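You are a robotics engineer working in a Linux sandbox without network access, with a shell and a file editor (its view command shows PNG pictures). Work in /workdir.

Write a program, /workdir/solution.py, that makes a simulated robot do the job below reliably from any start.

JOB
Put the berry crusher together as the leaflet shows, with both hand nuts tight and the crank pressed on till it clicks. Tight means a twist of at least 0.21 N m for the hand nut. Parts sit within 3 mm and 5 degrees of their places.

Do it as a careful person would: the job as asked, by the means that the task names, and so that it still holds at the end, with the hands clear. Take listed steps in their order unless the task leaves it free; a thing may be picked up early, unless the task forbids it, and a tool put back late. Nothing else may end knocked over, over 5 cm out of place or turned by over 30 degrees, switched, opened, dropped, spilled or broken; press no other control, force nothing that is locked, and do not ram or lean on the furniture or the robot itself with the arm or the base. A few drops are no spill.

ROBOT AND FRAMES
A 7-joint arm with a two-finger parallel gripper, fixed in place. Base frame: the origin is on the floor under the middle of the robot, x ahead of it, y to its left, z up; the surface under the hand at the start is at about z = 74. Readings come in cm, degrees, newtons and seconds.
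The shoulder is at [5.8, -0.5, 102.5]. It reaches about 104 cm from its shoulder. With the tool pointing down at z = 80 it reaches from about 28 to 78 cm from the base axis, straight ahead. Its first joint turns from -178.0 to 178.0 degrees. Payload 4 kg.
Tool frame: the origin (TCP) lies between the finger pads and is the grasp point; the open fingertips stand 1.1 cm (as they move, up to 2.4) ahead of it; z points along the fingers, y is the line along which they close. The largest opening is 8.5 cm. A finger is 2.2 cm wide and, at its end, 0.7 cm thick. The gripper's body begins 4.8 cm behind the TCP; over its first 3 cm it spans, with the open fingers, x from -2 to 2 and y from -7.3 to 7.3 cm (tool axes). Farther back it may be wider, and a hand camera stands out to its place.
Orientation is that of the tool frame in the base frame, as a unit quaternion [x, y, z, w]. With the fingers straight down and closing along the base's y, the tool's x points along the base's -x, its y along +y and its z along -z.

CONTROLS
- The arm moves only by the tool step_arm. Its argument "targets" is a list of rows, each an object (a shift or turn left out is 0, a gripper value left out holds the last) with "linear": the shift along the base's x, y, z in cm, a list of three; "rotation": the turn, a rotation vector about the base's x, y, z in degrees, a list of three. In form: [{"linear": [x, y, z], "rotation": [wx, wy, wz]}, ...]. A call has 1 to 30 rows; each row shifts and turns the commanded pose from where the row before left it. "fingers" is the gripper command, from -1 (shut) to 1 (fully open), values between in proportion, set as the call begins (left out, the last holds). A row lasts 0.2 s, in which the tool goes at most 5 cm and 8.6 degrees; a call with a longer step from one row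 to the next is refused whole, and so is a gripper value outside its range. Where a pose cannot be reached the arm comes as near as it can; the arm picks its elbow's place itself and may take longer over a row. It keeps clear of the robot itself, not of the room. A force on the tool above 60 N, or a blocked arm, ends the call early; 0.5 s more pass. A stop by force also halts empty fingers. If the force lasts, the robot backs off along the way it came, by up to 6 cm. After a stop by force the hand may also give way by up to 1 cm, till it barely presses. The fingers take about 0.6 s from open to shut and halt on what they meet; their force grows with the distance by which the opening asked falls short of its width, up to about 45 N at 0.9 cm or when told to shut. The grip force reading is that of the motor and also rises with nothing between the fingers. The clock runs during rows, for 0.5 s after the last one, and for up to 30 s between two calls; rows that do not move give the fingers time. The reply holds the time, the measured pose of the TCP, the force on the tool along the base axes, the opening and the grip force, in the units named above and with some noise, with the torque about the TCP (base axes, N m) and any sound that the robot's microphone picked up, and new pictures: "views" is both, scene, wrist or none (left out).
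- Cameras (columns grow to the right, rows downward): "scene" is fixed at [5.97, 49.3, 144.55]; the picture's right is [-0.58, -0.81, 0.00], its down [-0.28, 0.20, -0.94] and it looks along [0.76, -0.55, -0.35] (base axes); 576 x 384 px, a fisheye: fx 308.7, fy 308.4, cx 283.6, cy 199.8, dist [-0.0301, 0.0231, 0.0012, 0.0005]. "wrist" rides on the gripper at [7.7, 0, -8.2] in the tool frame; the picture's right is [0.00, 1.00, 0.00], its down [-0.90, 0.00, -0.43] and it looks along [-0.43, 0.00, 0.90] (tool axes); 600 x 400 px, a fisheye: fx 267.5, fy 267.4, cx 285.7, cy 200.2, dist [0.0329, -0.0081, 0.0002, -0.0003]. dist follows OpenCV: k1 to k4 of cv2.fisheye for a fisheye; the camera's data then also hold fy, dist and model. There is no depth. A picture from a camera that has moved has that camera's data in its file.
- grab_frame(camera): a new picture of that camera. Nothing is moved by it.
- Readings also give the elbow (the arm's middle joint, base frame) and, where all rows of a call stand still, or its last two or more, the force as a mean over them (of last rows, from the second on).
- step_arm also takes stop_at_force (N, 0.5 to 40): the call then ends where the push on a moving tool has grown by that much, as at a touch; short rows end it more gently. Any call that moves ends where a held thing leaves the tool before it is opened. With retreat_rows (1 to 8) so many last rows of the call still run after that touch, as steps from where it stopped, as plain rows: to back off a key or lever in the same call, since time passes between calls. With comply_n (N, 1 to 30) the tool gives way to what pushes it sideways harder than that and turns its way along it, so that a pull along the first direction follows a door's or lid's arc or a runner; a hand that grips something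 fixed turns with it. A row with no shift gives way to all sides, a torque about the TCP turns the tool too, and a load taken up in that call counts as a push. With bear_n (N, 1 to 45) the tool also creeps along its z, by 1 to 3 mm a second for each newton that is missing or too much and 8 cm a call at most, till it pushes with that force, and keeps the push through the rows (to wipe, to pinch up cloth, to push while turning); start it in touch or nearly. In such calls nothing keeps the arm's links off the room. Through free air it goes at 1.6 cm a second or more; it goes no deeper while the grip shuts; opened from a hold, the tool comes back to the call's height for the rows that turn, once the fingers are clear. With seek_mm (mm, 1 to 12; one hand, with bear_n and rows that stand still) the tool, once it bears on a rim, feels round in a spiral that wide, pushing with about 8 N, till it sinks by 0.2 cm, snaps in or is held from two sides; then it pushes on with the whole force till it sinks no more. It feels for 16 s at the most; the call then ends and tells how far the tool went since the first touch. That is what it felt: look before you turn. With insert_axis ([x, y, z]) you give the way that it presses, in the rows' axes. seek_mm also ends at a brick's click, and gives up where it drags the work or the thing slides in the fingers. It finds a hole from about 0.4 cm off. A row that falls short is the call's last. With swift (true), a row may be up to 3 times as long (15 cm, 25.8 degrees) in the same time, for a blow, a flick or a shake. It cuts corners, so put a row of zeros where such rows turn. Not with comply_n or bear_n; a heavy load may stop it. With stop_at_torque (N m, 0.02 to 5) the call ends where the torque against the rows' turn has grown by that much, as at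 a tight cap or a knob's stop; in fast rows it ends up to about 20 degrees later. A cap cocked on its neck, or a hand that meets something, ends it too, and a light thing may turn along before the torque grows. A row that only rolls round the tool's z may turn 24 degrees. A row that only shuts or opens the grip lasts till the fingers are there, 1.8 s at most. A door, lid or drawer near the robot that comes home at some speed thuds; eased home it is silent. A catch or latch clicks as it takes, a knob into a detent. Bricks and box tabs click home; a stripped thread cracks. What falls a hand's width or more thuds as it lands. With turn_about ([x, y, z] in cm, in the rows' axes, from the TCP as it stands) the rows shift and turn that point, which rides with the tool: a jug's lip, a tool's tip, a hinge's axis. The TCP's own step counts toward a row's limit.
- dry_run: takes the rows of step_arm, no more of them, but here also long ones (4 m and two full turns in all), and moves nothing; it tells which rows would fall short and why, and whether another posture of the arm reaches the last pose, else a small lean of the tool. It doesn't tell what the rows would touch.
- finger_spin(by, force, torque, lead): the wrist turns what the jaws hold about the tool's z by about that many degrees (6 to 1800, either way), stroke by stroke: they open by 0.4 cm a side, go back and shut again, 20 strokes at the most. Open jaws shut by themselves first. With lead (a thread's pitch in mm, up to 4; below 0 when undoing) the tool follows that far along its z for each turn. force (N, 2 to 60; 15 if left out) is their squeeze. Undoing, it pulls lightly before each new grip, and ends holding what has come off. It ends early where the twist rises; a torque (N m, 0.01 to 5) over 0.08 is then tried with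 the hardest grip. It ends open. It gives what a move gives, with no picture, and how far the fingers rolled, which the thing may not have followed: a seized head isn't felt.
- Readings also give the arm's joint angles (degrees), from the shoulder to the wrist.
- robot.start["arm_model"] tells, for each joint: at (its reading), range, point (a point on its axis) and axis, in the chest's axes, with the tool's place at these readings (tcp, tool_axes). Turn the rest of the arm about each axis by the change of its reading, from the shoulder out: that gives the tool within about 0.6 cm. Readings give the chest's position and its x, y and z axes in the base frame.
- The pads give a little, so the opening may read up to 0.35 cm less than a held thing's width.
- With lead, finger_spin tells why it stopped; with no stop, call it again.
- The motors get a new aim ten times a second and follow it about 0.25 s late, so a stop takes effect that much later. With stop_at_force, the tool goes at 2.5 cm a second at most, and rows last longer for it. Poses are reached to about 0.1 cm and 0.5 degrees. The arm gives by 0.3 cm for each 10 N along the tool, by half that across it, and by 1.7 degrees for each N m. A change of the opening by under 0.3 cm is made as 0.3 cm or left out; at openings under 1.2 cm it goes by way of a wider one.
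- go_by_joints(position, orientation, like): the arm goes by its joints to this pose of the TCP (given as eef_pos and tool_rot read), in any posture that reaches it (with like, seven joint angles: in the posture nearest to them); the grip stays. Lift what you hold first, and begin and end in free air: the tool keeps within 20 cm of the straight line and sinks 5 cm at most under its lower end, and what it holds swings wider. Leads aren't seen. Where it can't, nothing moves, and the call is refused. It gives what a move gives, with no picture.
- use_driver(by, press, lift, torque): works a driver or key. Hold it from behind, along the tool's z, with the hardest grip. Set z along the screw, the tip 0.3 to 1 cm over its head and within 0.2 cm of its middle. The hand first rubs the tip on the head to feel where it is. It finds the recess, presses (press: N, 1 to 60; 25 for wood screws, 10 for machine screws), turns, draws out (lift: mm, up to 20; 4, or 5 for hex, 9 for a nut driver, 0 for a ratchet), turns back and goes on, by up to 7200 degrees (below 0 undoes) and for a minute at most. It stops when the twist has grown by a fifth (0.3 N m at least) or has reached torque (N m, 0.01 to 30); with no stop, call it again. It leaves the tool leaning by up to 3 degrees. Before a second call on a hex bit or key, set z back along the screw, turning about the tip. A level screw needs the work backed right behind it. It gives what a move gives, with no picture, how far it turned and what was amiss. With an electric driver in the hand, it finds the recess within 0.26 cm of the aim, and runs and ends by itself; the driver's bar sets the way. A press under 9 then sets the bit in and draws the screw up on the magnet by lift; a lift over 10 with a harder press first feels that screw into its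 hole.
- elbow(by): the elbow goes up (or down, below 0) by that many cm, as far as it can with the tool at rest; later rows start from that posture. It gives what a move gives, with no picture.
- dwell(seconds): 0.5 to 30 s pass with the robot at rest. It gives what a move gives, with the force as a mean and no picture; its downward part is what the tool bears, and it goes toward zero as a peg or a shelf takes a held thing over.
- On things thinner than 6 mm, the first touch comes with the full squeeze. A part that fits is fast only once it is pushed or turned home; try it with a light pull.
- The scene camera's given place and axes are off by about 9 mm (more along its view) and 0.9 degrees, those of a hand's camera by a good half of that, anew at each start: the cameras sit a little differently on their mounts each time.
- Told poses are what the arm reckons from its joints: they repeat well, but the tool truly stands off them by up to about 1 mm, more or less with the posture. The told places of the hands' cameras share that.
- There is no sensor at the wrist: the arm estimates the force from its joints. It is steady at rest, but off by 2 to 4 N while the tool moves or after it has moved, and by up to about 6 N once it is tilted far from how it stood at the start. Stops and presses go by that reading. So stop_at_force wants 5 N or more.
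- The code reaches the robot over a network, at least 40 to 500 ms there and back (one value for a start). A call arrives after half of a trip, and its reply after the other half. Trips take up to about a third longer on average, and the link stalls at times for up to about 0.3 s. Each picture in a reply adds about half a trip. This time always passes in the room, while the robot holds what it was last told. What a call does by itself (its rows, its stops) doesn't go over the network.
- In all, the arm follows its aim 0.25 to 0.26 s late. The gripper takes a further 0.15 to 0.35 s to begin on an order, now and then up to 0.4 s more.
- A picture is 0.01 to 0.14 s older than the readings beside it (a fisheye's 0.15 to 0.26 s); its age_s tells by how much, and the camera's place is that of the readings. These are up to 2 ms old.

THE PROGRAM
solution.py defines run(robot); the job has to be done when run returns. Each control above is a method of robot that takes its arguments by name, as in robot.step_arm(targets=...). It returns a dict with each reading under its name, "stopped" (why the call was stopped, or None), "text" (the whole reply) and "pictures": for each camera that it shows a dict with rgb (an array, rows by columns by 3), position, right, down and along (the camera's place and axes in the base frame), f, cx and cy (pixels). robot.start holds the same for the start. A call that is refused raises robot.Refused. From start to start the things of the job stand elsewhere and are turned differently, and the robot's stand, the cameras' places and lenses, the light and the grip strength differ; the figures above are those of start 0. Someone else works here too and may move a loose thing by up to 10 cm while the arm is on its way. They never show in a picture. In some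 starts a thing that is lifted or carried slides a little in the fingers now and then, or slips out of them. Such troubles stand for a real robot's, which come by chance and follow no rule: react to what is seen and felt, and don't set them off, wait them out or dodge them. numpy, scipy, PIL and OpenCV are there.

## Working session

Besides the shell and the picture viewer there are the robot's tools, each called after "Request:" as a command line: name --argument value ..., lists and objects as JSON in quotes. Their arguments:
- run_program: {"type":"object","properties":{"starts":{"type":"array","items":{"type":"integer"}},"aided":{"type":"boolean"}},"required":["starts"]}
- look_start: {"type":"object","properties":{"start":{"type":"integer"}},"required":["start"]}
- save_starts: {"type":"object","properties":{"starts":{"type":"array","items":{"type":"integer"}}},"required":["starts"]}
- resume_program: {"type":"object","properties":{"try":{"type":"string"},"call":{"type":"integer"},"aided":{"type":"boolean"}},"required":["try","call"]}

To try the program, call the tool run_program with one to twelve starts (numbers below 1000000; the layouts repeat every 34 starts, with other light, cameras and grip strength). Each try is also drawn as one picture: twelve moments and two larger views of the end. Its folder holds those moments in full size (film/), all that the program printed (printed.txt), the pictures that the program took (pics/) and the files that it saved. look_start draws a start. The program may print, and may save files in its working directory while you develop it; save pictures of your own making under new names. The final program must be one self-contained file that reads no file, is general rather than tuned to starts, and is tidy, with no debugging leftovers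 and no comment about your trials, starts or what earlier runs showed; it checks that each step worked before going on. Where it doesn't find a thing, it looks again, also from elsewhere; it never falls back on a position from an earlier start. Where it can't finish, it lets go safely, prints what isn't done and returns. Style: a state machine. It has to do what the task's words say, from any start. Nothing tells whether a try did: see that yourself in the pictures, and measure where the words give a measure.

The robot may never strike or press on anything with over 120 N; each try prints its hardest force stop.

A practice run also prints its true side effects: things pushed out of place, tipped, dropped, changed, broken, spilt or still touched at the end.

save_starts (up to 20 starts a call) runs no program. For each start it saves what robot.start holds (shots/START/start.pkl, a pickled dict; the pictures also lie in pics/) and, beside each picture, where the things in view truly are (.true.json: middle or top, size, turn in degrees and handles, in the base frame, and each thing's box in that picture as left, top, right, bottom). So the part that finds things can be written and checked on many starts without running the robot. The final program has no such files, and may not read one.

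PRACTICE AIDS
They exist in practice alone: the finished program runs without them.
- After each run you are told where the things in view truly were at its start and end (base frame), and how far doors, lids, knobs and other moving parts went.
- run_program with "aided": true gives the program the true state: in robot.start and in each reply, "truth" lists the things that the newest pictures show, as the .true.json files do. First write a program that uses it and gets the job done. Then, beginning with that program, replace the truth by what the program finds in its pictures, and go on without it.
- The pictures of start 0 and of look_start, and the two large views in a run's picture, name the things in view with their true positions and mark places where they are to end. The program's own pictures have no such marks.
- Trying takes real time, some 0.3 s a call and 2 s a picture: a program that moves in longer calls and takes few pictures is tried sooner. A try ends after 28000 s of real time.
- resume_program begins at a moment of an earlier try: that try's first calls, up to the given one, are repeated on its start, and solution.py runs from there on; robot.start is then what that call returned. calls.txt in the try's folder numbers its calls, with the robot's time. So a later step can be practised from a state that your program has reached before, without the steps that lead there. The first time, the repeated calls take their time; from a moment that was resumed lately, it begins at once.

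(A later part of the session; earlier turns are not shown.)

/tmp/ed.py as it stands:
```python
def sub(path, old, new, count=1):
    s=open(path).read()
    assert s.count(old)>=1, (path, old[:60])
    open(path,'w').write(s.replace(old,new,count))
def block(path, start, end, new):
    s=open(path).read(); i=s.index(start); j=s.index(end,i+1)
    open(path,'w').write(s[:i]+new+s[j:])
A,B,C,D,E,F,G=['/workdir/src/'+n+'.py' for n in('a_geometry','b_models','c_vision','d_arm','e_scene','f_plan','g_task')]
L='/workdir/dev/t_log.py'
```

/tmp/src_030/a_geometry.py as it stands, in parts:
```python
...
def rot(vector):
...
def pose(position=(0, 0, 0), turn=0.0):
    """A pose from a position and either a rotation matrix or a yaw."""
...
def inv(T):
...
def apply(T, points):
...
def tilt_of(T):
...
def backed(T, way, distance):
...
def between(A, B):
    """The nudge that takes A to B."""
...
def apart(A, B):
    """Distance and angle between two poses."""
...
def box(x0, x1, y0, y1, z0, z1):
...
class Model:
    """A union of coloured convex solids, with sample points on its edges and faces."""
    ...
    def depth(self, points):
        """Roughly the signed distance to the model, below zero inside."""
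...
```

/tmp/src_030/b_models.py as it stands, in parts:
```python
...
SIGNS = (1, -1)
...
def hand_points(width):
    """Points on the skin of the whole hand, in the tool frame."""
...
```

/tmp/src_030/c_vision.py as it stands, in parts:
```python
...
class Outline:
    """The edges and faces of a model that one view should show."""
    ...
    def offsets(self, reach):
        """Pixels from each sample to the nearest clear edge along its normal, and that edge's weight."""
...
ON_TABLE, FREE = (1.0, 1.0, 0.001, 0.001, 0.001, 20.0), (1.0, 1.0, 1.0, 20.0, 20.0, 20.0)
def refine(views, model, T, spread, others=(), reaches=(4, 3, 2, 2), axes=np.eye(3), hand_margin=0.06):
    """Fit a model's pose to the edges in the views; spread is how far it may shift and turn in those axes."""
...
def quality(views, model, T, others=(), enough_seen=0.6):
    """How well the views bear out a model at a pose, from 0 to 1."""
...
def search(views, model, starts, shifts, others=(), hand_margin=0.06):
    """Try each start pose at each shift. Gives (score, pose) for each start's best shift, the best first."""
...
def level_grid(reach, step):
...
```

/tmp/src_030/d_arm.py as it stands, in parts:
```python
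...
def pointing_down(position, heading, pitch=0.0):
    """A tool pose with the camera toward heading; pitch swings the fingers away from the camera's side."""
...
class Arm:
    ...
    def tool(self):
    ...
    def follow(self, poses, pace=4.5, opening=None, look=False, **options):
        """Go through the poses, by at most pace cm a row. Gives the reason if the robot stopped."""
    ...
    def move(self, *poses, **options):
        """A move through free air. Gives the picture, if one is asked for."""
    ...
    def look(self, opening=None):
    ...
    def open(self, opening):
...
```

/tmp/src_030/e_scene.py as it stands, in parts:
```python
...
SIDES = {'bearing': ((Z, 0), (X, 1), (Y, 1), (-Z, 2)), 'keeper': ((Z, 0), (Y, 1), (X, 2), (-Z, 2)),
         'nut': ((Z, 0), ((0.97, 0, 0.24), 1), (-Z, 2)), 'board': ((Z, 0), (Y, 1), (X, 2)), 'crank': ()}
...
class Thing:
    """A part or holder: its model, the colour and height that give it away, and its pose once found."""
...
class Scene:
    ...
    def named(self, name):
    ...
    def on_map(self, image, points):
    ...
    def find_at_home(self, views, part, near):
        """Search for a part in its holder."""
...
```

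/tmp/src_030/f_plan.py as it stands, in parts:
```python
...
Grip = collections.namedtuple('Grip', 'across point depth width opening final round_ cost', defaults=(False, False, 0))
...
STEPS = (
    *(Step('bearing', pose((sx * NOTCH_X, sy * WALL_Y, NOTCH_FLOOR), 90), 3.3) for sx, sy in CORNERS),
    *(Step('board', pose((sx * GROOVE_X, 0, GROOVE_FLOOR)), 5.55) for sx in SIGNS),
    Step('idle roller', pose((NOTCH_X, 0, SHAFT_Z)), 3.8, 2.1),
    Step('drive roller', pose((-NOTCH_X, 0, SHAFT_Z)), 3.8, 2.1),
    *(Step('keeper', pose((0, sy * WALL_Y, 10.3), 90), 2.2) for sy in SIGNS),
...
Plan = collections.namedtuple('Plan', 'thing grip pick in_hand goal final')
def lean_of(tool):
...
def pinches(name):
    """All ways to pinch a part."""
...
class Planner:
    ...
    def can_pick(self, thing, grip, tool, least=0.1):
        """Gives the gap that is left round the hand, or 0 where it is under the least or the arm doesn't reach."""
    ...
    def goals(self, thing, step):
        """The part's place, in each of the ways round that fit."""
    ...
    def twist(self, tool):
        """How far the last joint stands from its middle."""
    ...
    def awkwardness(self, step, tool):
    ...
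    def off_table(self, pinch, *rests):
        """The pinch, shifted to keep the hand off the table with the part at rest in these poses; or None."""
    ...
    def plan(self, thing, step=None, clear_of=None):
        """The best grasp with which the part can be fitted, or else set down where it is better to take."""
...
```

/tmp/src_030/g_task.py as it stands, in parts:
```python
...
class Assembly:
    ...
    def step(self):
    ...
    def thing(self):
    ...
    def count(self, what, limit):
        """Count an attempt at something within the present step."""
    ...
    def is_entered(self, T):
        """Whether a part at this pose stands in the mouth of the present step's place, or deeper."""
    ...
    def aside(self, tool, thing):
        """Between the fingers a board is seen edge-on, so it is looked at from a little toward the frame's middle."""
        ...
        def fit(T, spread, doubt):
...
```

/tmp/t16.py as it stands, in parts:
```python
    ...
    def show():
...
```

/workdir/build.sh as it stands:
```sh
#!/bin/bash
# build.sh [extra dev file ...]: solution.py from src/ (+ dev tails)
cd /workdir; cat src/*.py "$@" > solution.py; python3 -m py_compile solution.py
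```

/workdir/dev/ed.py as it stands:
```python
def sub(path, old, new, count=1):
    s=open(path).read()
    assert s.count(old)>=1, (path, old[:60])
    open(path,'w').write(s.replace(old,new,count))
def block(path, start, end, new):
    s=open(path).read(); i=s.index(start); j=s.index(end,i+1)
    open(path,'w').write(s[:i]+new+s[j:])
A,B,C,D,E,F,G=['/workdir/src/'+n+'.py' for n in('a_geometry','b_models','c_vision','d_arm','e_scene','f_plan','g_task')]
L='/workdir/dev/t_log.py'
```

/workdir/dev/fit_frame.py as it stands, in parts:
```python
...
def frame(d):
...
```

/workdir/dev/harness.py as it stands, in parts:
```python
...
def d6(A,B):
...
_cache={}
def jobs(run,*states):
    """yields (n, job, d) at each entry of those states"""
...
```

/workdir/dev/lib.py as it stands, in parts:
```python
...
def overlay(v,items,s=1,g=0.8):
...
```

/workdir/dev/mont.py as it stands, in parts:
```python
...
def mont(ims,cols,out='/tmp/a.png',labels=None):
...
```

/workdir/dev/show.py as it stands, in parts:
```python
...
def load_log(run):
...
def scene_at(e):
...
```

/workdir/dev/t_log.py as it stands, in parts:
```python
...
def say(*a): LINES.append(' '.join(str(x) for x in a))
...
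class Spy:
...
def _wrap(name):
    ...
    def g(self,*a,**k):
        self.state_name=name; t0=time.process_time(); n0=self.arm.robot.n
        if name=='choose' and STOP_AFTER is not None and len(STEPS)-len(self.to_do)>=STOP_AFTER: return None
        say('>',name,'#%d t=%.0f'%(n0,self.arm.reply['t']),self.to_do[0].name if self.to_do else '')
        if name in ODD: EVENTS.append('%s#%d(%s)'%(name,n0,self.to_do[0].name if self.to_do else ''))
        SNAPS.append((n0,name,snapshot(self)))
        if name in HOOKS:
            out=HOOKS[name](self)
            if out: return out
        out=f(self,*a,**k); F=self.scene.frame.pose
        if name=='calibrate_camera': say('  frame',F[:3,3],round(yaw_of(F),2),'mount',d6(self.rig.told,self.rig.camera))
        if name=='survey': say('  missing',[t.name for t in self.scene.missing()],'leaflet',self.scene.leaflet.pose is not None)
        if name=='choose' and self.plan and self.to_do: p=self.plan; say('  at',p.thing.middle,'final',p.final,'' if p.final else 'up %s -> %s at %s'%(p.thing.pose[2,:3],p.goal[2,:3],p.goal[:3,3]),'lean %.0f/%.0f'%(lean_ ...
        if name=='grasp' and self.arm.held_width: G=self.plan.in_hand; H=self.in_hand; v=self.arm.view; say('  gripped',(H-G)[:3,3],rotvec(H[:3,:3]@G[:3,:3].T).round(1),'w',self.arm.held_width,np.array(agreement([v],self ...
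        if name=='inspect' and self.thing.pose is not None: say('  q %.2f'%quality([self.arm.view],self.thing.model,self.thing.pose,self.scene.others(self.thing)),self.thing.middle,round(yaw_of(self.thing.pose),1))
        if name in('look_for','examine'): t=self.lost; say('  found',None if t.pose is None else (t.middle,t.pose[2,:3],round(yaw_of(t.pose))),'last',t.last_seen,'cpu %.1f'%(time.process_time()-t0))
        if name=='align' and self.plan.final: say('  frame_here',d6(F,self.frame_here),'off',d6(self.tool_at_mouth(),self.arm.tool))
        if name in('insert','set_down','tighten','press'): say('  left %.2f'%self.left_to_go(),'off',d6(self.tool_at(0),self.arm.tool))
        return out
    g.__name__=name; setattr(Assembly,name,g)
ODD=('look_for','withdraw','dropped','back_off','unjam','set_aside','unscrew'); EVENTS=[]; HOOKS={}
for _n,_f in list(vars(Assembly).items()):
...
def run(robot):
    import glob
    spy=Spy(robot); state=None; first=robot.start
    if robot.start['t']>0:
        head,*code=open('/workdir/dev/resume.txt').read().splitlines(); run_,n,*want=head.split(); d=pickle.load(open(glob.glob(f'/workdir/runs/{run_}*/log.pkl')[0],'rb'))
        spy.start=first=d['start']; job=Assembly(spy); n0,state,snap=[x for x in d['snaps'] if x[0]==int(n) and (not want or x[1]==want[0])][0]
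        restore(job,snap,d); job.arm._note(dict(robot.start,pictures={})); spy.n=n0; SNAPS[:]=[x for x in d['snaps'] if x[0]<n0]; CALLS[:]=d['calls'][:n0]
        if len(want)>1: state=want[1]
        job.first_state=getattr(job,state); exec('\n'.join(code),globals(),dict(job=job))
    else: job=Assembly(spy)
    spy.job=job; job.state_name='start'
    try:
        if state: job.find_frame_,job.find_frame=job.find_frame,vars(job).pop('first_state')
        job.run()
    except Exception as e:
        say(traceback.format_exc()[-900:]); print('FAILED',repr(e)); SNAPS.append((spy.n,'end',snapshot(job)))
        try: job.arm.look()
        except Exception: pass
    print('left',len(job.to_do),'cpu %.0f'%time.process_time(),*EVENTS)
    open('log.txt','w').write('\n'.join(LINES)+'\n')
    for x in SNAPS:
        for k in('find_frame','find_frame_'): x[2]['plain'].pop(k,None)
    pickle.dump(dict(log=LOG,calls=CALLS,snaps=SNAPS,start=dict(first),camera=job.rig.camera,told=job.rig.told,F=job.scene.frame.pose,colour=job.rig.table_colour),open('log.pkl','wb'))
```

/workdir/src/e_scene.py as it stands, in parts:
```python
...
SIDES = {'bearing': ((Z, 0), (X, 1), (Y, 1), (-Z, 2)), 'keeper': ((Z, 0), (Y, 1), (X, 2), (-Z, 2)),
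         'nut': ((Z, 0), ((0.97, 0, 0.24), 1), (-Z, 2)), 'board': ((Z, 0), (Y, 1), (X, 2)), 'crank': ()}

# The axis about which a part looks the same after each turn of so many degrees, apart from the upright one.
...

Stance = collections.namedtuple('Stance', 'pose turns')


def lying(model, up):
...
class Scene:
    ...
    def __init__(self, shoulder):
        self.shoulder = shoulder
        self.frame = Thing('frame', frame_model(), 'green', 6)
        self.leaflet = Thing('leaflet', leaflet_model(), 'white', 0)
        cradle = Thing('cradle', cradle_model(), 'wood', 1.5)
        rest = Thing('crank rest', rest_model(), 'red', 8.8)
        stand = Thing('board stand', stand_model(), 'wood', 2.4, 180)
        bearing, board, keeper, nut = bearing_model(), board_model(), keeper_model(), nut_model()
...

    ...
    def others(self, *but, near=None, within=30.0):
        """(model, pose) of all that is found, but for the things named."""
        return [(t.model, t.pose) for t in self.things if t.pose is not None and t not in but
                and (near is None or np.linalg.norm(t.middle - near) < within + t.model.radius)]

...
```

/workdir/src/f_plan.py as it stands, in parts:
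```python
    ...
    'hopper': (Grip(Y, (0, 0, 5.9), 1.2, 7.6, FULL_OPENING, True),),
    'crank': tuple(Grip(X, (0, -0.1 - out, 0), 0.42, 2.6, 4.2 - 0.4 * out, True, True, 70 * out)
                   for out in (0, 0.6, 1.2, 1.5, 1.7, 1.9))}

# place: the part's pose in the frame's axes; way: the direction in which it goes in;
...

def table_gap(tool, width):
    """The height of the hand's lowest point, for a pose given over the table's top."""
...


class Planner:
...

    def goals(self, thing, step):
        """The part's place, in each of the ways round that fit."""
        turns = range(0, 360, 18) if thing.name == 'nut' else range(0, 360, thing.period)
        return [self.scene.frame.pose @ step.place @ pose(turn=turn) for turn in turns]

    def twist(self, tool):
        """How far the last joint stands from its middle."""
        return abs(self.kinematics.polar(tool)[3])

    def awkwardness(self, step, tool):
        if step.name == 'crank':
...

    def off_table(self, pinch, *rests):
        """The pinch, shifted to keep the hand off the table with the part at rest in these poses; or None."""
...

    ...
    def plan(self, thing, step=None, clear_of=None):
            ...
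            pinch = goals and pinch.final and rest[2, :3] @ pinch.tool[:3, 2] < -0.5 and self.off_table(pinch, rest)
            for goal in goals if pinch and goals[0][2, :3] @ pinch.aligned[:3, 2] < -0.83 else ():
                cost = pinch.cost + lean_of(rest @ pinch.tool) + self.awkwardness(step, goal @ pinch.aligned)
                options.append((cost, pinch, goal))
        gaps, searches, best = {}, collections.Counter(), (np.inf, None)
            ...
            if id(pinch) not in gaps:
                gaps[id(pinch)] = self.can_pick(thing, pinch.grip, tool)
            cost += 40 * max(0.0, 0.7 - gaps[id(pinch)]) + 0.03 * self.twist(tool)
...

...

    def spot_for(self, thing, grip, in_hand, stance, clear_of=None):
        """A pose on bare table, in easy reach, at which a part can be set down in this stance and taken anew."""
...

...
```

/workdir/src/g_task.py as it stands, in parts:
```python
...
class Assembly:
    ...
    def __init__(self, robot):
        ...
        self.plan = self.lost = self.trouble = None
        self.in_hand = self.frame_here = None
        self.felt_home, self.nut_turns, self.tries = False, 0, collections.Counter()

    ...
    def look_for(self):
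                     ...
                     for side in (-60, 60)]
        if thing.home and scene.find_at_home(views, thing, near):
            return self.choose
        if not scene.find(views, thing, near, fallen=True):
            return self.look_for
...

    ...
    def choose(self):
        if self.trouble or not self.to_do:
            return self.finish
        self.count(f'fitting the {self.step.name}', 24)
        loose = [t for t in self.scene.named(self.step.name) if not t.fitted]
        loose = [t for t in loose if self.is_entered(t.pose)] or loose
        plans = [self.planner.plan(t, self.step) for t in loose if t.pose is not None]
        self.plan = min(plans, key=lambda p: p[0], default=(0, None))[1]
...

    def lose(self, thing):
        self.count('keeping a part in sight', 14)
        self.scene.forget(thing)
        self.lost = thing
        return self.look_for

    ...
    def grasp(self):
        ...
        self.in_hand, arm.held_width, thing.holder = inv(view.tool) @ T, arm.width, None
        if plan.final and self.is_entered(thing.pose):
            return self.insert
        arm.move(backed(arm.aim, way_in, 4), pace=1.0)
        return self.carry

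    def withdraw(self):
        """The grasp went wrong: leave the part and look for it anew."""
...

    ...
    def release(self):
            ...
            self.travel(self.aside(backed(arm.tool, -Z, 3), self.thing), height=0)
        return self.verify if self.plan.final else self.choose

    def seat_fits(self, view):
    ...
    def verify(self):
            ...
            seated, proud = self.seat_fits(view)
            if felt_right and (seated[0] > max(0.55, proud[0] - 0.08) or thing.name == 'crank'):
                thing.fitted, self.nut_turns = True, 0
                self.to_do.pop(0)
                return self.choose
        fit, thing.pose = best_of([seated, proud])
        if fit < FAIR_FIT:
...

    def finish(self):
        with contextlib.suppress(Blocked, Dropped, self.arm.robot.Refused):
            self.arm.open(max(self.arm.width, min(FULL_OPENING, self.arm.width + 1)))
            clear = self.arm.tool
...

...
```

```bash
cd /workdir && python3 - <<'E'
exec(open('/workdir/dev/ed.py').read())
sub(E,"""'board': ((Z, 0), (Y, 1), (X, 2)), 'crank': ()}""","""'board': ((Z, 0), (Y, 1), (X, 2)),
         'crank': (((1, 0, -0.053), 0), ((-1, 0, -0.053), 0), ((0, -0.93, 0.367), 0))}""")
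sub(E,"Stance = collections.namedtuple('Stance', 'pose turns')\n","Stance = collections.namedtuple('Stance', 'pose turns')\nBody = collections.namedtuple('Body', 'model pose')\n")
sub(E,"        cradle = Thing('cradle'","        self.cradle = cradle = Thing('cradle'")
sub(E,"return [(t.model, t.pose) for t in self.things if t.pose is not None and t not in but","return [Body(t.model, t.pose) for t in self.things if t.pose is not None and t not in but")
sub(F,"""    'crank': tuple(Grip(X, (0, -0.1 - out, 0), 0.42, 2.6, 4.2 - 0.4 * out, True, True, 70 * out)
                   for out in (0, 0.6, 1.2, 1.5, 1.7, 1.9))}
""","""    'crank': (*(Grip(X, (0, -0.1 - out, 0), 0.42, 2.6, 4.2 - 0.4 * out, True, True, 70 * out)
                for out in (0, 0.6, 1.2, 1.5, 1.7, 1.9)), Grip(Z, (0, 0.85, 0), 0.42, 2.6, 3.8, True, True)),
    'cradle': tuple(Grip(Y, (0, y, 2.9), 0.7, 1.2, 3.2) for y in (-5.4, 5.4))}
""")
sub(F,'''def table_gap(''','''def fits_round(thing, pinch):
    """Whether nothing but the pads' faces touches the thing."""
    return thing.model.depth(apply(pinch.aligned, hand_points(round(pinch.grip.width + 0.5, 1)))).min() > 0.05


def table_gap(''')
block(F,"    def goals(self, thing, step):","    def twist(",'''    def goals(self, thing, step):
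        """The part's place, in each of the ways round that fit. The crank can also go on with its arm swung aside."""
        turns = [Z * angle for angle in range(0, 360, 18 if thing.name == 'nut' else thing.period)]
        turns += [Y * s * swing for swing in (30, 60, 90) for s in SIGNS if thing.name == 'crank']
        return [self.scene.frame.pose @ step.place @ pose(turn=rot(turn)) for turn in turns]

''')
block(F,"    def awkwardness(","    def off_table(",'''    def awkwardness(self, step, goal, tool):
        if step.name == 'crank':
            wanted = self.scene.frame.pose @ pointing_down((0, 0, 0), -90, 12)
            return 1.5 * apart(wanted, pose(turn=tool[:3, :3]))[1] + 80 * (tilt_of(goal) > 5)
        return lean_of(tool) + 0.1 * self.twist(tool)

''')
sub(F,'''            for goal in goals if pinch and goals[0][2, :3] @ pinch.aligned[:3, 2] < -0.83 else ():
                cost = pinch.cost + lean_of(rest @ pinch.tool) + self.awkwardness(step, goal @ pinch.aligned)
''','''            for goal in (g for g in goals if pinch and g[2, :3] @ pinch.aligned[:3, 2] < -0.83):
                cost = pinch.cost + lean_of(rest @ pinch.tool) + self.awkwardness(step, goal, goal @ pinch.aligned)
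''')
sub(F,"gaps[id(pinch)] = self.can_pick(thing, pinch.grip, tool)","gaps[id(pinch)] = fits_round(thing, pinch) and self.can_pick(thing, pinch.grip, tool)")
sub(F,'''    def spot_for(''','''    def is_in_the_way(self, holder, step):
        """Whether a step's part would meet a holder on its way in."""
        points = self.scene.named(step.name)[0].model.face_points
        path = [self.scene.frame.pose @ backed(step.place, step.way, d) for d in np.linspace(0, step.entry + 0.45, 4)]
        return holder.pose is not None and any(
            holder.model.depth(apply(inv(holder.pose) @ T, points)).min() < 0.3 for T in path)

    def sliding(self, holder, wanted, clear_of=None):
        """A grasp that slides a holder over the table, as near to a wanted pose as there is room; or None."""
        room, footprint = self.scene.room(holder, clear_of), apply(wanted, holder.model.points[::4])
        free = [s for s in level_grid(9, 0.25) if self.scene.on_map(room, footprint + s).min() > 0.6]
        goal = backed(wanted, min(free, key=np.linalg.norm, default=np.zeros(3)), -1)
        for pinch in sorted(pinches(holder.name), key=lambda p: p.cost + lean_of(p.tool))[:80]:
            if all(self.can_pick(holder, pinch.grip, T @ pinch.tool, 0.5) for T in (holder.pose, goal)):
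                return Plan(holder, pinch.grip, holder.pose @ pinch.tool, inv(pinch.aligned), goal, False)
        return None

    def spot_for(''')
sub(G,"        self.in_hand = self.frame_here = None\n","        self.in_hand = self.frame_here = self.cradle_was = None\n")
sub(G,'''        if self.trouble or not self.to_do:
            return self.finish
        self.count(f'fitting the {self.step.name}', 24)
''','''        if self.trouble or not self.to_do:
            return self.finish if self.trouble else self.put_cradle_back
        if self.count(f'fitting the {self.step.name}', 24) < 5 \\
                and self.planner.is_in_the_way(self.scene.cradle, self.step):
            return self.clear_way
''')
sub(G,'''    def lose(self, thing):
''','''    def clear_way(self):
        """Slide the empty cradle aside, where the crank's handle would meet it."""
        cradle, place = self.scene.cradle, self.scene.frame.pose @ self.step.place
        self.cradle_was = cradle.pose if self.cradle_was is None else self.cradle_was
        self.plan = self.planner.sliding(cradle, cradle.pose, Body(self.scene.named(self.step.name)[0].model, place))
        return self.inspect if self.plan else self.choose

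    def put_cradle_back(self):
        """If the cradle was slid far, slide it back as far as the crank allows."""
        cradle = self.scene.cradle
        if self.cradle_was is None or apart(cradle.pose, self.cradle_was)[0] < 4:
            return self.finish
        self.count('sliding the cradle back', 2)
        self.plan = self.planner.sliding(cradle, self.cradle_was)
        return self.inspect if self.plan else self.finish

    def lose(self, thing):
''')
sub(G,'''        self.count('keeping a part in sight', 14)
''','''        self.count('keeping a part in sight', 14)
        if self.felt_home:
            return self.check_crank
''')
sub(G,'''        if thing.home and scene.find_at_home(views, thing, near):
            return self.choose
''','''        if thing.home and scene.find_at_home(views, thing, near):
            return self.examine if thing.name == 'crank' else self.choose
''')
sub(G,'''        if plan.final and self.is_entered(thing.pose):
            return self.insert
''','''        if thing is self.scene.cradle or self.felt_home:
            return self.shift
        if plan.final and self.is_entered(thing.pose):
            return self.insert
''')
sub(G,'''    def withdraw(self):''','''    def shift(self):
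        """Move a thing without lifting it: the cradle over the table, or the crank round its shaft."""
        goal = self.plan.goal @ inv(self.in_hand)
        self.arm.move(backed(goal, self.way, (goal - self.arm.aim)[:3, 3] @ self.way), pace=0.3)
        return self.release

    def withdraw(self):''')
sub(G,'''        return self.verify if self.plan.final else self.choose
''','''        if self.thing.name == 'crank' and self.felt_home:
            return self.check_crank
        return self.verify if self.plan.final else self.choose
''')
sub(G,'''            if felt_right and (seated[0] > max(0.55, proud[0] - 0.08) or thing.name == 'crank'):
                thing.fitted, self.nut_turns = True, 0
                self.to_do.pop(0)
                return self.choose
''','''            if felt_right and seated[0] > max(0.55, proud[0] - 0.08):
                return self.tick_off
''')
sub(G,'''    def finish(self):
        with contextlib.suppress(Blocked, Dropped, self.arm.robot.Refused):
''','''    def check_crank(self):
        """See how the crank has come to rest on its shaft; if its arm doesn't hang down, it is taken and turned."""
        crank, place = self.thing, self.scene.frame.pose @ self.step.place
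        others = self.scene.others(crank, near=crank.middle, within=5)
        starts = [place @ pose(turn=rot(Y * swing)) for swing in range(-120, 121, 3)]
        for _ in range(10):
            view, before = self.arm.look(), crank.pose
            T = search([view], crank.model, starts, level_grid(0.3, 0.1), others)[0][1]
            crank.pose = refine([view], crank.model, T, (0.05, 0.2, 0.02, 0.2, 5, 0.2), others, axes=place[:3, :3])
            if apart(before, crank.pose)[1] < 1.5:
                break
        return self.tick_off if tilt_of(crank.pose) < 3 else self.choose

    def tick_off(self):
        self.thing.fitted, self.felt_home, self.nut_turns = True, False, 0
        self.to_do.pop(0)
        return self.choose

    def finish(self):
        """Let go, with whatever is still held lowered until it touches, and take the hand clear."""
        with contextlib.suppress(Blocked, Dropped, self.arm.robot.Refused):
            if self.arm.held_width:
                self.arm.follow([backed(self.arm.tool, Z, self.arm.tool[2, 3] - self.table_z)], 0.5, stop_at_force=7)
''')
sub(L,"        if name=='align' and","        if name=='check_crank': say('  swing',d6(F@STEPS[-1].place,self.thing.pose),'q %.2f'%quality([self.arm.view],self.thing.model,self.thing.pose,self.scene.others(self.thing)))\n        if name in('clear_way','put_cradle_back') and self.plan: say('  cradle',self.plan.thing.middle,'by',between(self.plan.thing.pose,self.plan.goal))\n        if name=='align' and")
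sub(L,"'unscrew');","'unscrew','clear_way','shift');")
E
./build.sh && cat > /tmp/reg.py <<'E'
exec(open('/workdir/dev/harness.py').read())
import gc
for run in sys.argv[1:]:
    out=[];tm=0
    for n,job,d in jobs(run,'choose'):
        if not job.to_do or job.snap_after is None or job.snap_after['plan'] is None or job.next[0]!='inspect': continue
        old=job.snap_after['plan']; th=job.scene.things[old[0]]
        if th.name!=job.step.name: continue
        t0=time.process_time(); c,p=job.planner.plan(th,job.step); tm=max(tm,time.process_time()-t0)
        if p is None or apart(p.pick,old[2]).max()>0.05: out.append('#%d %s %s'%(n,th.name,None if p is None else apart(p.pick,old[2]).round(1)))
        if th.name=='crank' and job.planner.is_in_the_way(job.scene.cradle,job.step) and not any('WAY' in o for o in out):
            t0=time.process_time(); job.clear_way(); out.append('WAY %s lean %.0f (%.1fs)'%(between(job.plan.thing.pose,job.plan.goal)[:2].round(2),lean_of(job.plan.pick),time.process_time()-t0))
    sw=[]
    for n,job,d in jobs(run,'verify'):
        if job.step.name=='crank':
            job.arm.look=lambda: job.arm.view; job.check_crank(); sw.append(d6(job.scene.frame.pose@job.step.place,job.thing.pose))
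    print(run,'%.1fs'%tm,out,sw,flush=True); _cache.clear(); gc.collect()
E
python3 /tmp/reg.py 030_start136 030_start139 030_start143 030_start144 030_start148 030_start152 030_start154 026_start36 026_start27 026_start33 028_start111 028_start106 027_start29 2>&1 | tail -20
```

```text
030_start136 1.2s ['WAY [-1.25 -2.25] lean 0 (0.4s)'] ['[-0.05 -0.   -0.01] [ 0.1 -0.3 -0. ]']
030_start139 0.4s ['WAY [-0.75 -5.5 ] lean 0 (0.3s)'] []
030_start143 3.7s [] ['[ 0.05 -0.05 -0.01] [ 0.1  0.  -0. ]']
030_start144 0.7s [] ['[ 0.03  0.1  -0.01] [0.1 2.7 0.1]']
030_start148 7.6s [] []
030_start152 2.6s [] ['[ 0.03  0.06 -0.01] [ 0.1  0.7 -0. ]']
030_start154 0.6s ['WAY [-0.75 -1.5 ] lean 0 (0.3s)'] ['[-0.03  0.09 -0.01] [ 0.1  6.3 -0. ]']
026_start36 1.4s ['WAY [ 0.   -2.25] lean 0 (0.3s)'] ['[ 0.    0.06 -0.  ] [-0.   0.1 -0. ]']
026_start27 3.6s [] ['[-0.06  0.07 -0.01] [0.1 0.1 0. ]']
026_start33 1.8s [] ['[-0.03 -0.1  -0.  ] [ 0.  -0.4 -0. ]']
028_start111 0.7s ['WAY [ 0.25 -2.  ] lean 0 (0.3s)'] ['[-0.07  0.01 -0.01] [0.1 0.3 0. ]']
028_start106 4.1s [] ['[-0.08 -0.01 -0.01] [ 0. -0. -0.]']
027_start29 1.1s [] ['[-0.02  0.06 -0.01] [ 0.1 -0.2  0. ]']
```

```bash
cd /workdir && head -3 runs/030_start139/calls.txt | cut -c1-200; sed -n '178,182p' runs/030_start139/calls.txt | cut -c1-200; grep -n "choose.*crank" runs/030_start154/log.txt runs/030_start136/log.txt runs/030_start144/log.txt; cat dev/resume.txt
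```

```text
1 8.8 s go_by_joints
2 9.7 s step_arm
3 15.8 s step_arm
178 828.0 s step_arm
179 830.2 s step_arm
180 836.1 s step_arm
181 838.1 s step_arm
182 839.9 s step_arm
runs/030_start154/log.txt:332:> choose #209 t=898 crank
runs/030_start136/log.txt:290:> choose #176 t=789 crank
runs/030_start144/log.txt:308:> choose #190 t=889 crank
026_start29 185 choose
```

```bash
cd /workdir && python3 - <<'E'
exec(open('/workdir/dev/ed.py').read())
sub(L,"head,*code=open('/workdir/dev/resume.txt').read().splitlines(); run_,n,*want=head.split();",
"when=lambda l: float(open('/workdir/runs/%s/calls.txt'%l.split()[0]).read().splitlines()[int(l.split()[1])-1].split()[1])\n        head,*code=min(open('/workdir/dev/resume.txt').read().splitlines(),key=lambda l:abs(when(l)-robot.start['t'])).split(' ; '); run_,n,*want=head.split();")
E
cat > dev/resume.txt <<'E'
030_start139 179 choose
030_start148 354 look_for
030_start150 199 look_for
030_start154 209 choose
E
./build.sh dev/t_log.py
```

```text
(no output)
```

Request:
resume_program --try "030_start148" --call 354

```text
start 148: the program ran to its end; ended at 1952 s after 112 calls; force stops 0; side effects: none; picture: runs/031_start148/film.png
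truly, at the start (base frame, cm): brass bearing middle [55.3, 9.9, 75.7], turned 130.0 degrees; brass bearing middle [48.9, -36.6, 75.7], turned 7.0 degrees; brass bearing middle [41.1, -11.3, 75.7], turned -9.0 degrees; brass bearing middle [58.5, 0.9, 75.7], turned 117.0 degrees; splash board middle [52.2, 24.6, 77.6], turned 24.0 degrees; splash board middle [54.0, 20.6, 77.6], turned 24.0 degrees; long drive roller middle [61.4, -54.7, 77.2], turned 9.0 degrees; black idle roller middle [53.7, -54.9, 77.2], turned 9.0 degrees; keeper bar middle [66.3, -32.6, 74.9], turned -31.0 degrees; keeper bar middle [67.1, -13.9, 74.9], turned -162.0 degrees; red hopper middle [42.3, 1.7, 77.6], turned 4.0 degrees; hand nut middle [40.7, -42.5, 75.3], turned 94.0 degrees; hand nut middle [72.7, 13.3, 75.3], turned 144.0 degrees; red crank middle [38.7, -66.1, 79.6], turned -95.0 degrees; board stand middle [53.1, 22.6, 75.2], turned -66.0 degrees
truly, at the end (base frame, cm): brass bearing middle [56.4, -28.3, 83.5], turned 90.0 degrees; brass bearing middle [51.7, -28.3, 83.5], turned 90.0 degrees; splash board middle [59.5, -23.1, 82.4], turned -90.0 degrees; splash board middle [48.5, -23.1, 82.4], turned 90.0 degrees; long drive roller middle [51.7, -24.0, 83.5], turned 180.0 degrees; black idle roller middle [56.4, -23.0, 83.5], turned 0.0 degrees; keeper bar middle [54.1, -28.3, 85.2], turned 90.0 degrees; red hopper middle [54.1, -23.0, 88.8], turned 90.0 degrees; hand nut middle [54.0, -28.2, 87.5], turned 106.0 degrees; red crank middle [42.9, -66.6, 75.5], turned -129.0 degrees; crank rest middle [38.8, -63.9, 77.9], turned -96.0 degrees; roller cradle middle [57.5, -54.3, 75.8], turned -81.0 degrees
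Stopped: finding a grasp of the crank did not work in 9 tries. Not fitted: crank
left 1 cpu 158 look_for#354(crank) look_for#363(crank) look_for#372(crank) look_for#382(crank) look_for#398(crank) look_for#408(crank) look_for#417(crank) look_for#427(crank) look_for#443(crank) look_for#452(crank)
```

Request:
resume_program --try "030_start139" --call 179

```text
start 139: the program ran to its end; ended at 920 s after 35 calls; force stops 0; side effects: none; picture: runs/032_start139/film.png
truly, at the start (base frame, cm): brass bearing middle [70.7, -17.8, 75.7], turned 77.0 degrees; brass bearing middle [75.1, 20.4, 75.7], turned -132.0 degrees; brass bearing middle [48.1, -10.3, 75.7], turned -83.0 degrees; brass bearing middle [50.4, -3.1, 75.7], turned -118.0 degrees; splash board middle [52.6, 39.2, 77.6], turned 5.0 degrees; splash board middle [53.0, 34.8, 77.6], turned 5.0 degrees; long drive roller middle [63.6, -23.6, 77.2], turned -8.0 degrees; black idle roller middle [56.2, -21.6, 77.2], turned -8.0 degrees; keeper bar middle [48.9, -29.6, 74.9], turned 165.0 degrees; keeper bar middle [66.2, 28.1, 74.9], turned 2.0 degrees; red hopper middle [52.7, 15.9, 77.6], turned 8.0 degrees; hand nut middle [46.0, -22.0, 75.3], turned -4.0 degrees; hand nut middle [75.0, 15.2, 75.3], turned -138.0 degrees; red crank middle [60.3, -45.3, 79.6], turned -56.0 degrees; board stand middle [52.8, 37.0, 75.2], turned -85.0 degrees
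truly, at the end (base frame, cm): brass bearing middle [66.4, 2.3, 83.5], turned 90.0 degrees; brass bearing middle [61.7, -8.3, 83.5], turned -90.0 degrees; brass bearing middle [61.7, 2.3, 83.5], turned 90.0 degrees; brass bearing middle [66.4, -8.3, 83.5], turned 90.0 degrees; long drive roller middle [61.7, -3.9, 83.5], turned 0.0 degrees; black idle roller middle [66.4, -3.1, 83.5], turned 0.0 degrees; keeper bar middle [64.1, -8.3, 85.2], turned -90.0 degrees; keeper bar middle [64.1, 2.3, 85.2], turned -90.0 degrees; red hopper middle [64.1, -3.0, 88.8], turned -90.0 degrees; hand nut middle [64.1, 2.3, 87.5], turned -5.0 degrees; hand nut middle [63.9, -8.3, 87.5], turned 177.0 degrees; red crank middle [61.7, -14.7, 80.8], turned 160.0 degrees; roller cradle middle [59.3, -24.6, 75.8], turned -98.0 degrees; crank rest middle [59.4, -44.0, 77.9], turned -56.0 degrees; leaflet middle [89.7, -12.2, 87.3], turned -85.0 degrees
The berry crusher is put together.
left 0 cpu 8 clear_way#179(crank) shift#185(crank) shift#209()
```

Request:
resume_program --try "030_start150" --call 199

```text
start 150: the program ran to its end; ended at 1044 s after 40 calls; force stops 0; side effects: none; picture: runs/033_start150/film.png
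truly, at the start (base frame, cm): brass bearing middle [75.6, 25.8, 75.7], turned -4.0 degrees; brass bearing middle [63.9, 11.2, 75.7], turned -78.0 degrees; brass bearing middle [64.3, -22.9, 75.7], turned 5.0 degrees; brass bearing middle [70.9, -24.4, 75.7], turned -76.0 degrees; splash board middle [53.3, 35.9, 77.6], turned 19.0 degrees; splash board middle [54.7, 31.8, 77.6], turned 19.0 degrees; long drive roller middle [56.4, -31.8, 77.2], turned 1.0 degrees; black idle roller middle [48.8, -31.0, 77.2], turned 1.0 degrees; keeper bar middle [48.5, -16.3, 74.9], turned 150.0 degrees; keeper bar middle [73.3, 18.1, 74.9], turned -125.0 degrees; red hopper middle [50.7, 11.4, 77.6], turned 3.0 degrees; hand nut middle [49.3, -42.7, 75.3], turned 38.0 degrees; hand nut middle [50.3, -8.5, 75.3], turned 14.0 degrees; red crank middle [50.0, -54.1, 79.6], turned -54.0 degrees; board stand middle [54.0, 33.9, 75.2], turned -71.0 degrees
truly, at the end (base frame, cm): brass bearing middle [61.7, -13.3, 83.5], turned -90.0 degrees; brass bearing middle [66.4, -13.3, 83.5], turned -90.0 degrees; splash board middle [58.5, -8.1, 82.4], turned -90.0 degrees; long drive roller middle [61.7, -8.9, 83.5], turned -1.0 degrees; black idle roller middle [66.4, -8.1, 83.5], turned 0.0 degrees; keeper bar middle [64.1, -13.4, 85.2], turned 90.0 degrees; red hopper middle [64.1, -8.0, 88.8], turned -90.0 degrees; hand nut middle [63.9, -13.3, 87.5], turned -166.0 degrees; red crank middle [61.6, -19.7, 80.8], turned 0.0 degrees; roller cradle middle [52.5, -30.9, 75.8], turned -89.0 degrees; leaflet middle [95.4, -13.9, 87.3], turned -78.0 degrees
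The berry crusher is put together.
left 0 cpu 42 look_for#199(crank) dropped#214(crank) look_for#215(crank)
```

```bash
cd /workdir && dev/lg 032_start139 179; echo; dev/lg 033_start150 199; echo; dev/lg 031_start148 354 400; python3 dev/multi.py 031_148:358 031_148:360 031_148:362 033_150:204 033_150:219 032_139:204 -o
```

```text
> choose #179 t=830 crank
 at [64. -3.12 88.78] final True lean 0/0 cpu 0.0
> clear_way #179 t=830 crank
 cradle [ 60.02 -22.21 75.79] by [-0.75 -5.5 0. 0. 0. 0. ]
 q 0.94 [ 60. -22.12 75.79] -7.2
 #185 {fingers: -1.0} 1 z 78.70 F [0.27, 0.49, 1.23] Tz -0.03 w 1.2 g 34.0 |
 gripped [ 0.1 -0.02 0.03] [-0. 0. -0.] w 1.2 [0.87 1. 0.78]
> shift #185 t=848 crank
> choose #188 t=856 crank
 at [ 60.34 -45.41 79.59] final True lean 0/0 cpu 1.7
 q 0.93 [ 60.24 -45.36 79.59] 34.4
 #195 {fingers: -1.0} 1 z 84.39 F [0.55, 1.37, 0.23] Tz 0.14 w 2.6 g 33.5 |
 gripped [0.02 0. 0.05] [-0.1 0. 0.1] w 2.6 [0.85 0.96 0.86]
 hold slid False [0. 0. 0.] [-0. -0. 0.] [0.98 0.99 0.86] was 0.98
 frame_here [-0.04 0.07 0. ] [-0. 0. -0.1] off [-0.05 -0.05 -0.06] [-0.2 0. -0.3]
 #199 {saf: 16} 12 z 85.71 F [-0.1, -1.1, -1.8] Tz -0.01 w 2.6 g 33.9 |
 left 0.57 off [ 0.57 -0.05 0. ] [-0.2 -0.2 0.1]
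> press #199 t=887 crank
 #200 {saf: 40} 12 z 85.73 F [0.4, -14.2, -3.3] Tz -0.05 w 2.6 g 34.2 | heard: snap
 left -0.09 off [-0.09 0.01 -0.06] [0.3 1. 0.4]
> check_crank #203 t=895 crank
 swing [ 0.01 0.04 -0.01] [ 0.1 -0.1 -0. ] q 0.97
> tick_off #204 t=896 crank
> choose #204 t=896
> put_cradle_back #204 t=896
 cradle [ 59.27 -27.71 75.79] by [0. 3. 0. 0. 0. 0.]
 q 0.95 [ 59.37 -27.67 75.79] -7.7
 #209 {fingers: -1.0} 1 z 78.73 F [0.13, 0.63, 1.38] Tz -0.04 w 1.2 g 33.7 |
 gripped [-0.01 -0.02 0.02] [-0. 0. -0.] w 1.2 [0.85 1. 0.78]
> shift #209 t=910
> choose #212 t=916
> put_cradle_back #212 t=916
 cradle [ 59.27 -24.71 75.79] by [0. 0. 0. 0. 0. 0.]
> finish #212 t=916

> look_for #199 t=886 crank
 found (array([ 49.9 , -54.13, 79.54]), array([0., 0., 1.]), 40) last [ 49.74 -53.9 83.67] cpu 1.2
> examine #202 t=897 crank
 found (array([ 50.27, -53.77, 79.85]), array([0.15, 0.04, 0.99]), 40) last [ 49.74 -53.9 83.67] cpu 15.3
> choose #208 t=922 crank
 at [ 50.27 -53.77 79.85] final True lean 4/12 cpu 2.1
 q 0.82 [ 50.26 -53.73 79.85] 38.4
 #213 {fingers: -1.0} 1 z 84.57 F [0.44, 0.75, 0.82] Tz -0.03 w 2.55 g 39.3 |
 #214 {views: none} 4 z 88.50 F [0.6, 1.8, 0.3] Tz -0.32 w 0.0 g 30.0 | stopped in row 4: the held thing left the too
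> dropped #214 t=954 crank
> look_for #215 t=956 crank
 found (array([ 49.57, -54.06, 79.54]), array([0., 0., 1.]), 36) last [ 50.46 -53.65 83.78] cpu 1.1
> examine #217 t=964 crank
 found (array([ 49.92, -53.72, 79.76]), array([0.15, 0.03, 0.99]), 37) last [ 50.46 -53.65 83.78] cpu 16.5
> choose #223 t=989 crank
 at [ 49.92 -53.72 79.76] final True lean 2/10 cpu 0.7
 q 0.83 [ 49.93 -53.67 79.76] 35.9
 #228 {fingers: -1.0} 1 z 84.51 F [1.78, -0.64, 1.04] Tz 0.09 w 2.55 g 38.8 |
 gripped [ 0.07 -0.04 0.02] [ 0.1 0. -0.2] w 2.55 [0.73 0.97 0.85]
 hold slid False [-0. 0. 0.] [-0. -0. 0.] [0.8 0.95 0.85] was 0.80
 frame_here [-0.01 0.1 0. ] [ 0. -0. -0.] off [0. 0.11 0.03] [-0.2 0.2 -0.2]
 #232 {saf: 16} 12 z 85.67 F [1.8, -1.8, -1.8] Tz -0.02 w 2.55 g 38.8 |
 left 0.50 off [ 0.5 0.02 -0.03] [-0.1 0.1 -0.1]
> press #232 t=1032 crank
 #233 {saf: 40} 12 z 85.65 F [4.5, -15.2, -2.2] Tz -0.05 w 2.55 g 38.7 | heard: snap
 left -0.03 off [-0.03 -0.01 -0.01] [0.3 1. 0.3]
> check_crank #236 t=1040 crank
 swing [-0.03 0.12 -0. ] [-0. -1.1 -0. ] q 0.92
> tick_off #237 t=1040 crank
> choose #237 t=1040
> put_cradle_back #237 t=1040
 cradle [ 61.55 -19.63 80.93] by [ 0.03 -0.12 0. 0.01 1.14 0.05]
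> finish #237 t=1040

> look_for #354 t=1374 crank
 found (array([ 42.99, -66.81, 75.37]), array([-1. , 0. , -0.05]), -133) last [ 38.62 -66.11 83.48] cpu 3.4
> examine #357 t=1384 crank
 found (array([ 42.78, -66.61, 75.56]), array([-0.89, 0.41, -0.2 ]), 164) last [ 38.62 -66.11 83.48] cpu 12.0
> choose #363 t=1412 crank
> look_for #363 t=1412 crank
 found (array([ 43.09, -66.9 , 75.38]), array([-1. , 0. , -0.05]), -128) last [ 42.78 -66.61 75.56] cpu 2.1
> examine #366 t=1438 crank
 found (array([ 42.79, -66.65, 75.67]), array([-0.89, 0.41, -0.19]), 163) last [ 42.78 -66.61 75.56] cpu 12.9
> choose #372 t=1465 crank
> look_for #372 t=1465 crank
 found (array([ 42.73, -66.56, 75.38]), array([-1. , 0. , -0.05]), -132) last [ 42.79 -66.65 75.67] cpu 2.3
> examine #376 t=1495 crank
 found (array([ 42.79, -66.65, 75.53]), array([-0.89, 0.4 , -0.2 ]), 165) last [ 42.79 -66.65 75.67] cpu 12.0
> choose #382 t=1524 crank
> look_for #382 t=1524 crank
 found (array([ 43.08, -66.99, 75.37]), array([-1. , -0. , -0.05]), -128) last [ 42.79 -66.65 75.53] cpu 5.9
> examine #392 t=1561 crank
 found (array([ 42.78, -66.59, 75.56]), array([-0.89, 0.41, -0.2 ]), 163) last [ 42.79 -66.65 75.53] cpu 12.8
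> choose #398 t=1592 crank
> look_for #398 t=1592 crank
 found (array([ 43.11, -66.9 , 75.38]), array([-1. , 0. , -0.05]), -129) last [ 42.78 -66.59 75.56] cpu 2.3
```

View /tmp/a.png

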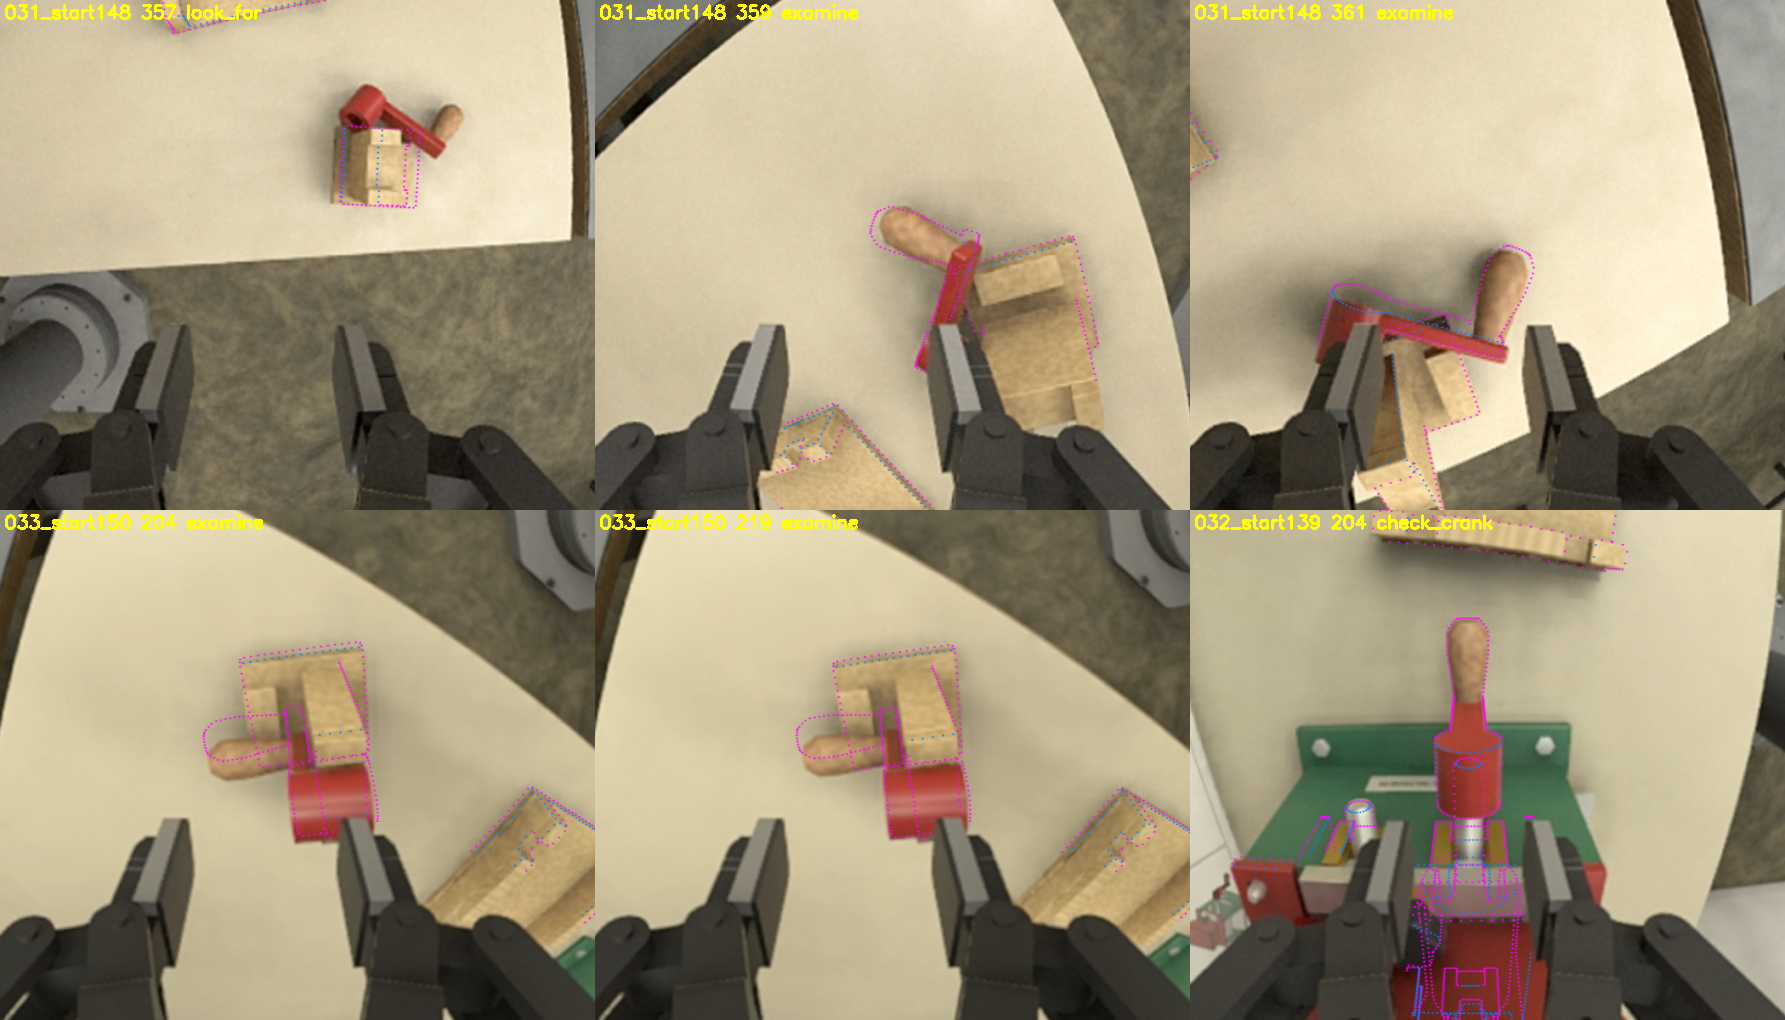

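```bash
cd /workdir && cat > /tmp/blk.py <<'E'
import sys; sys.argv=sys.argv[:1]
exec(open('/workdir/dev/show.py').read())
d,L=load_log('032_start139'); d2,L2=load_log('031_start148')
def rest(p):
    hx,y0,y1,top=p
    return Model([('wood', b) for b in (
        box(-3, 3, -3.4, 2.55, 0, 0.8), box(-2.38, 2.38, -0.47, 1.35, 0.8, 7),box(-hx,hx,y0,y1,0.8,top),
        box(1.39, 2.38, -0.47, 1.35, 7, 7.8), box(-2.38, -1.39, -0.47, 1.35, 7, 7.8))], step=0.2)
es=[e for n,e in L2.items() if e['state']=='examine' and n>354][:9]; V=[e['view'] for e in es]
sc=scene_at(es[-1]); crank=sc.named('crank')[0]; T=sc.things[4].pose
cr=[s for n,st,s in d2['snaps'] if st=='choose'][-1]['things'][8][0]['pose']; oth=[(crank.model,cr)]
T=refine(V,sc.things[4].model,T,ON_TABLE,oth,reaches=(6,5,4,3,2))
p=np.array([1.6,-3.1,-1.9,1.7])
def score(p):
    m=rest(p); s=0
    for v in V:
        o=Outline(v,m,T,oth); k=(np.abs(o.local[:,0])<p[0]+.01)&(o.local[:,1]<-1)&(o.local[:,2]>0.82)
        if k.sum(): off,w=o.offsets(4); s+=(np.exp(-off**2/2)*w)[k].mean()
    return s
best=score(p)
for st in (0.3,0.15,0.07):
    for it in range(3):
        for i in range(4):
            for s in (st,-st):
                q=p.copy(); q[i]+=s; c=score(q)
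                if c>best: best,p=c,q
print(p,best)
mont([cv2.resize(overlay(v,[(rest(p),T),(crank.model,cr)],2)[100:700,250:950],None,fx=0.85,fy=0.85,interpolation=cv2.INTER_AREA) for v in V[:3]],3)
E
python3 /tmp/blk.py
```

```text
[ 1.3  -2.5  -1.6   1.92] 2.3230667977911454
```

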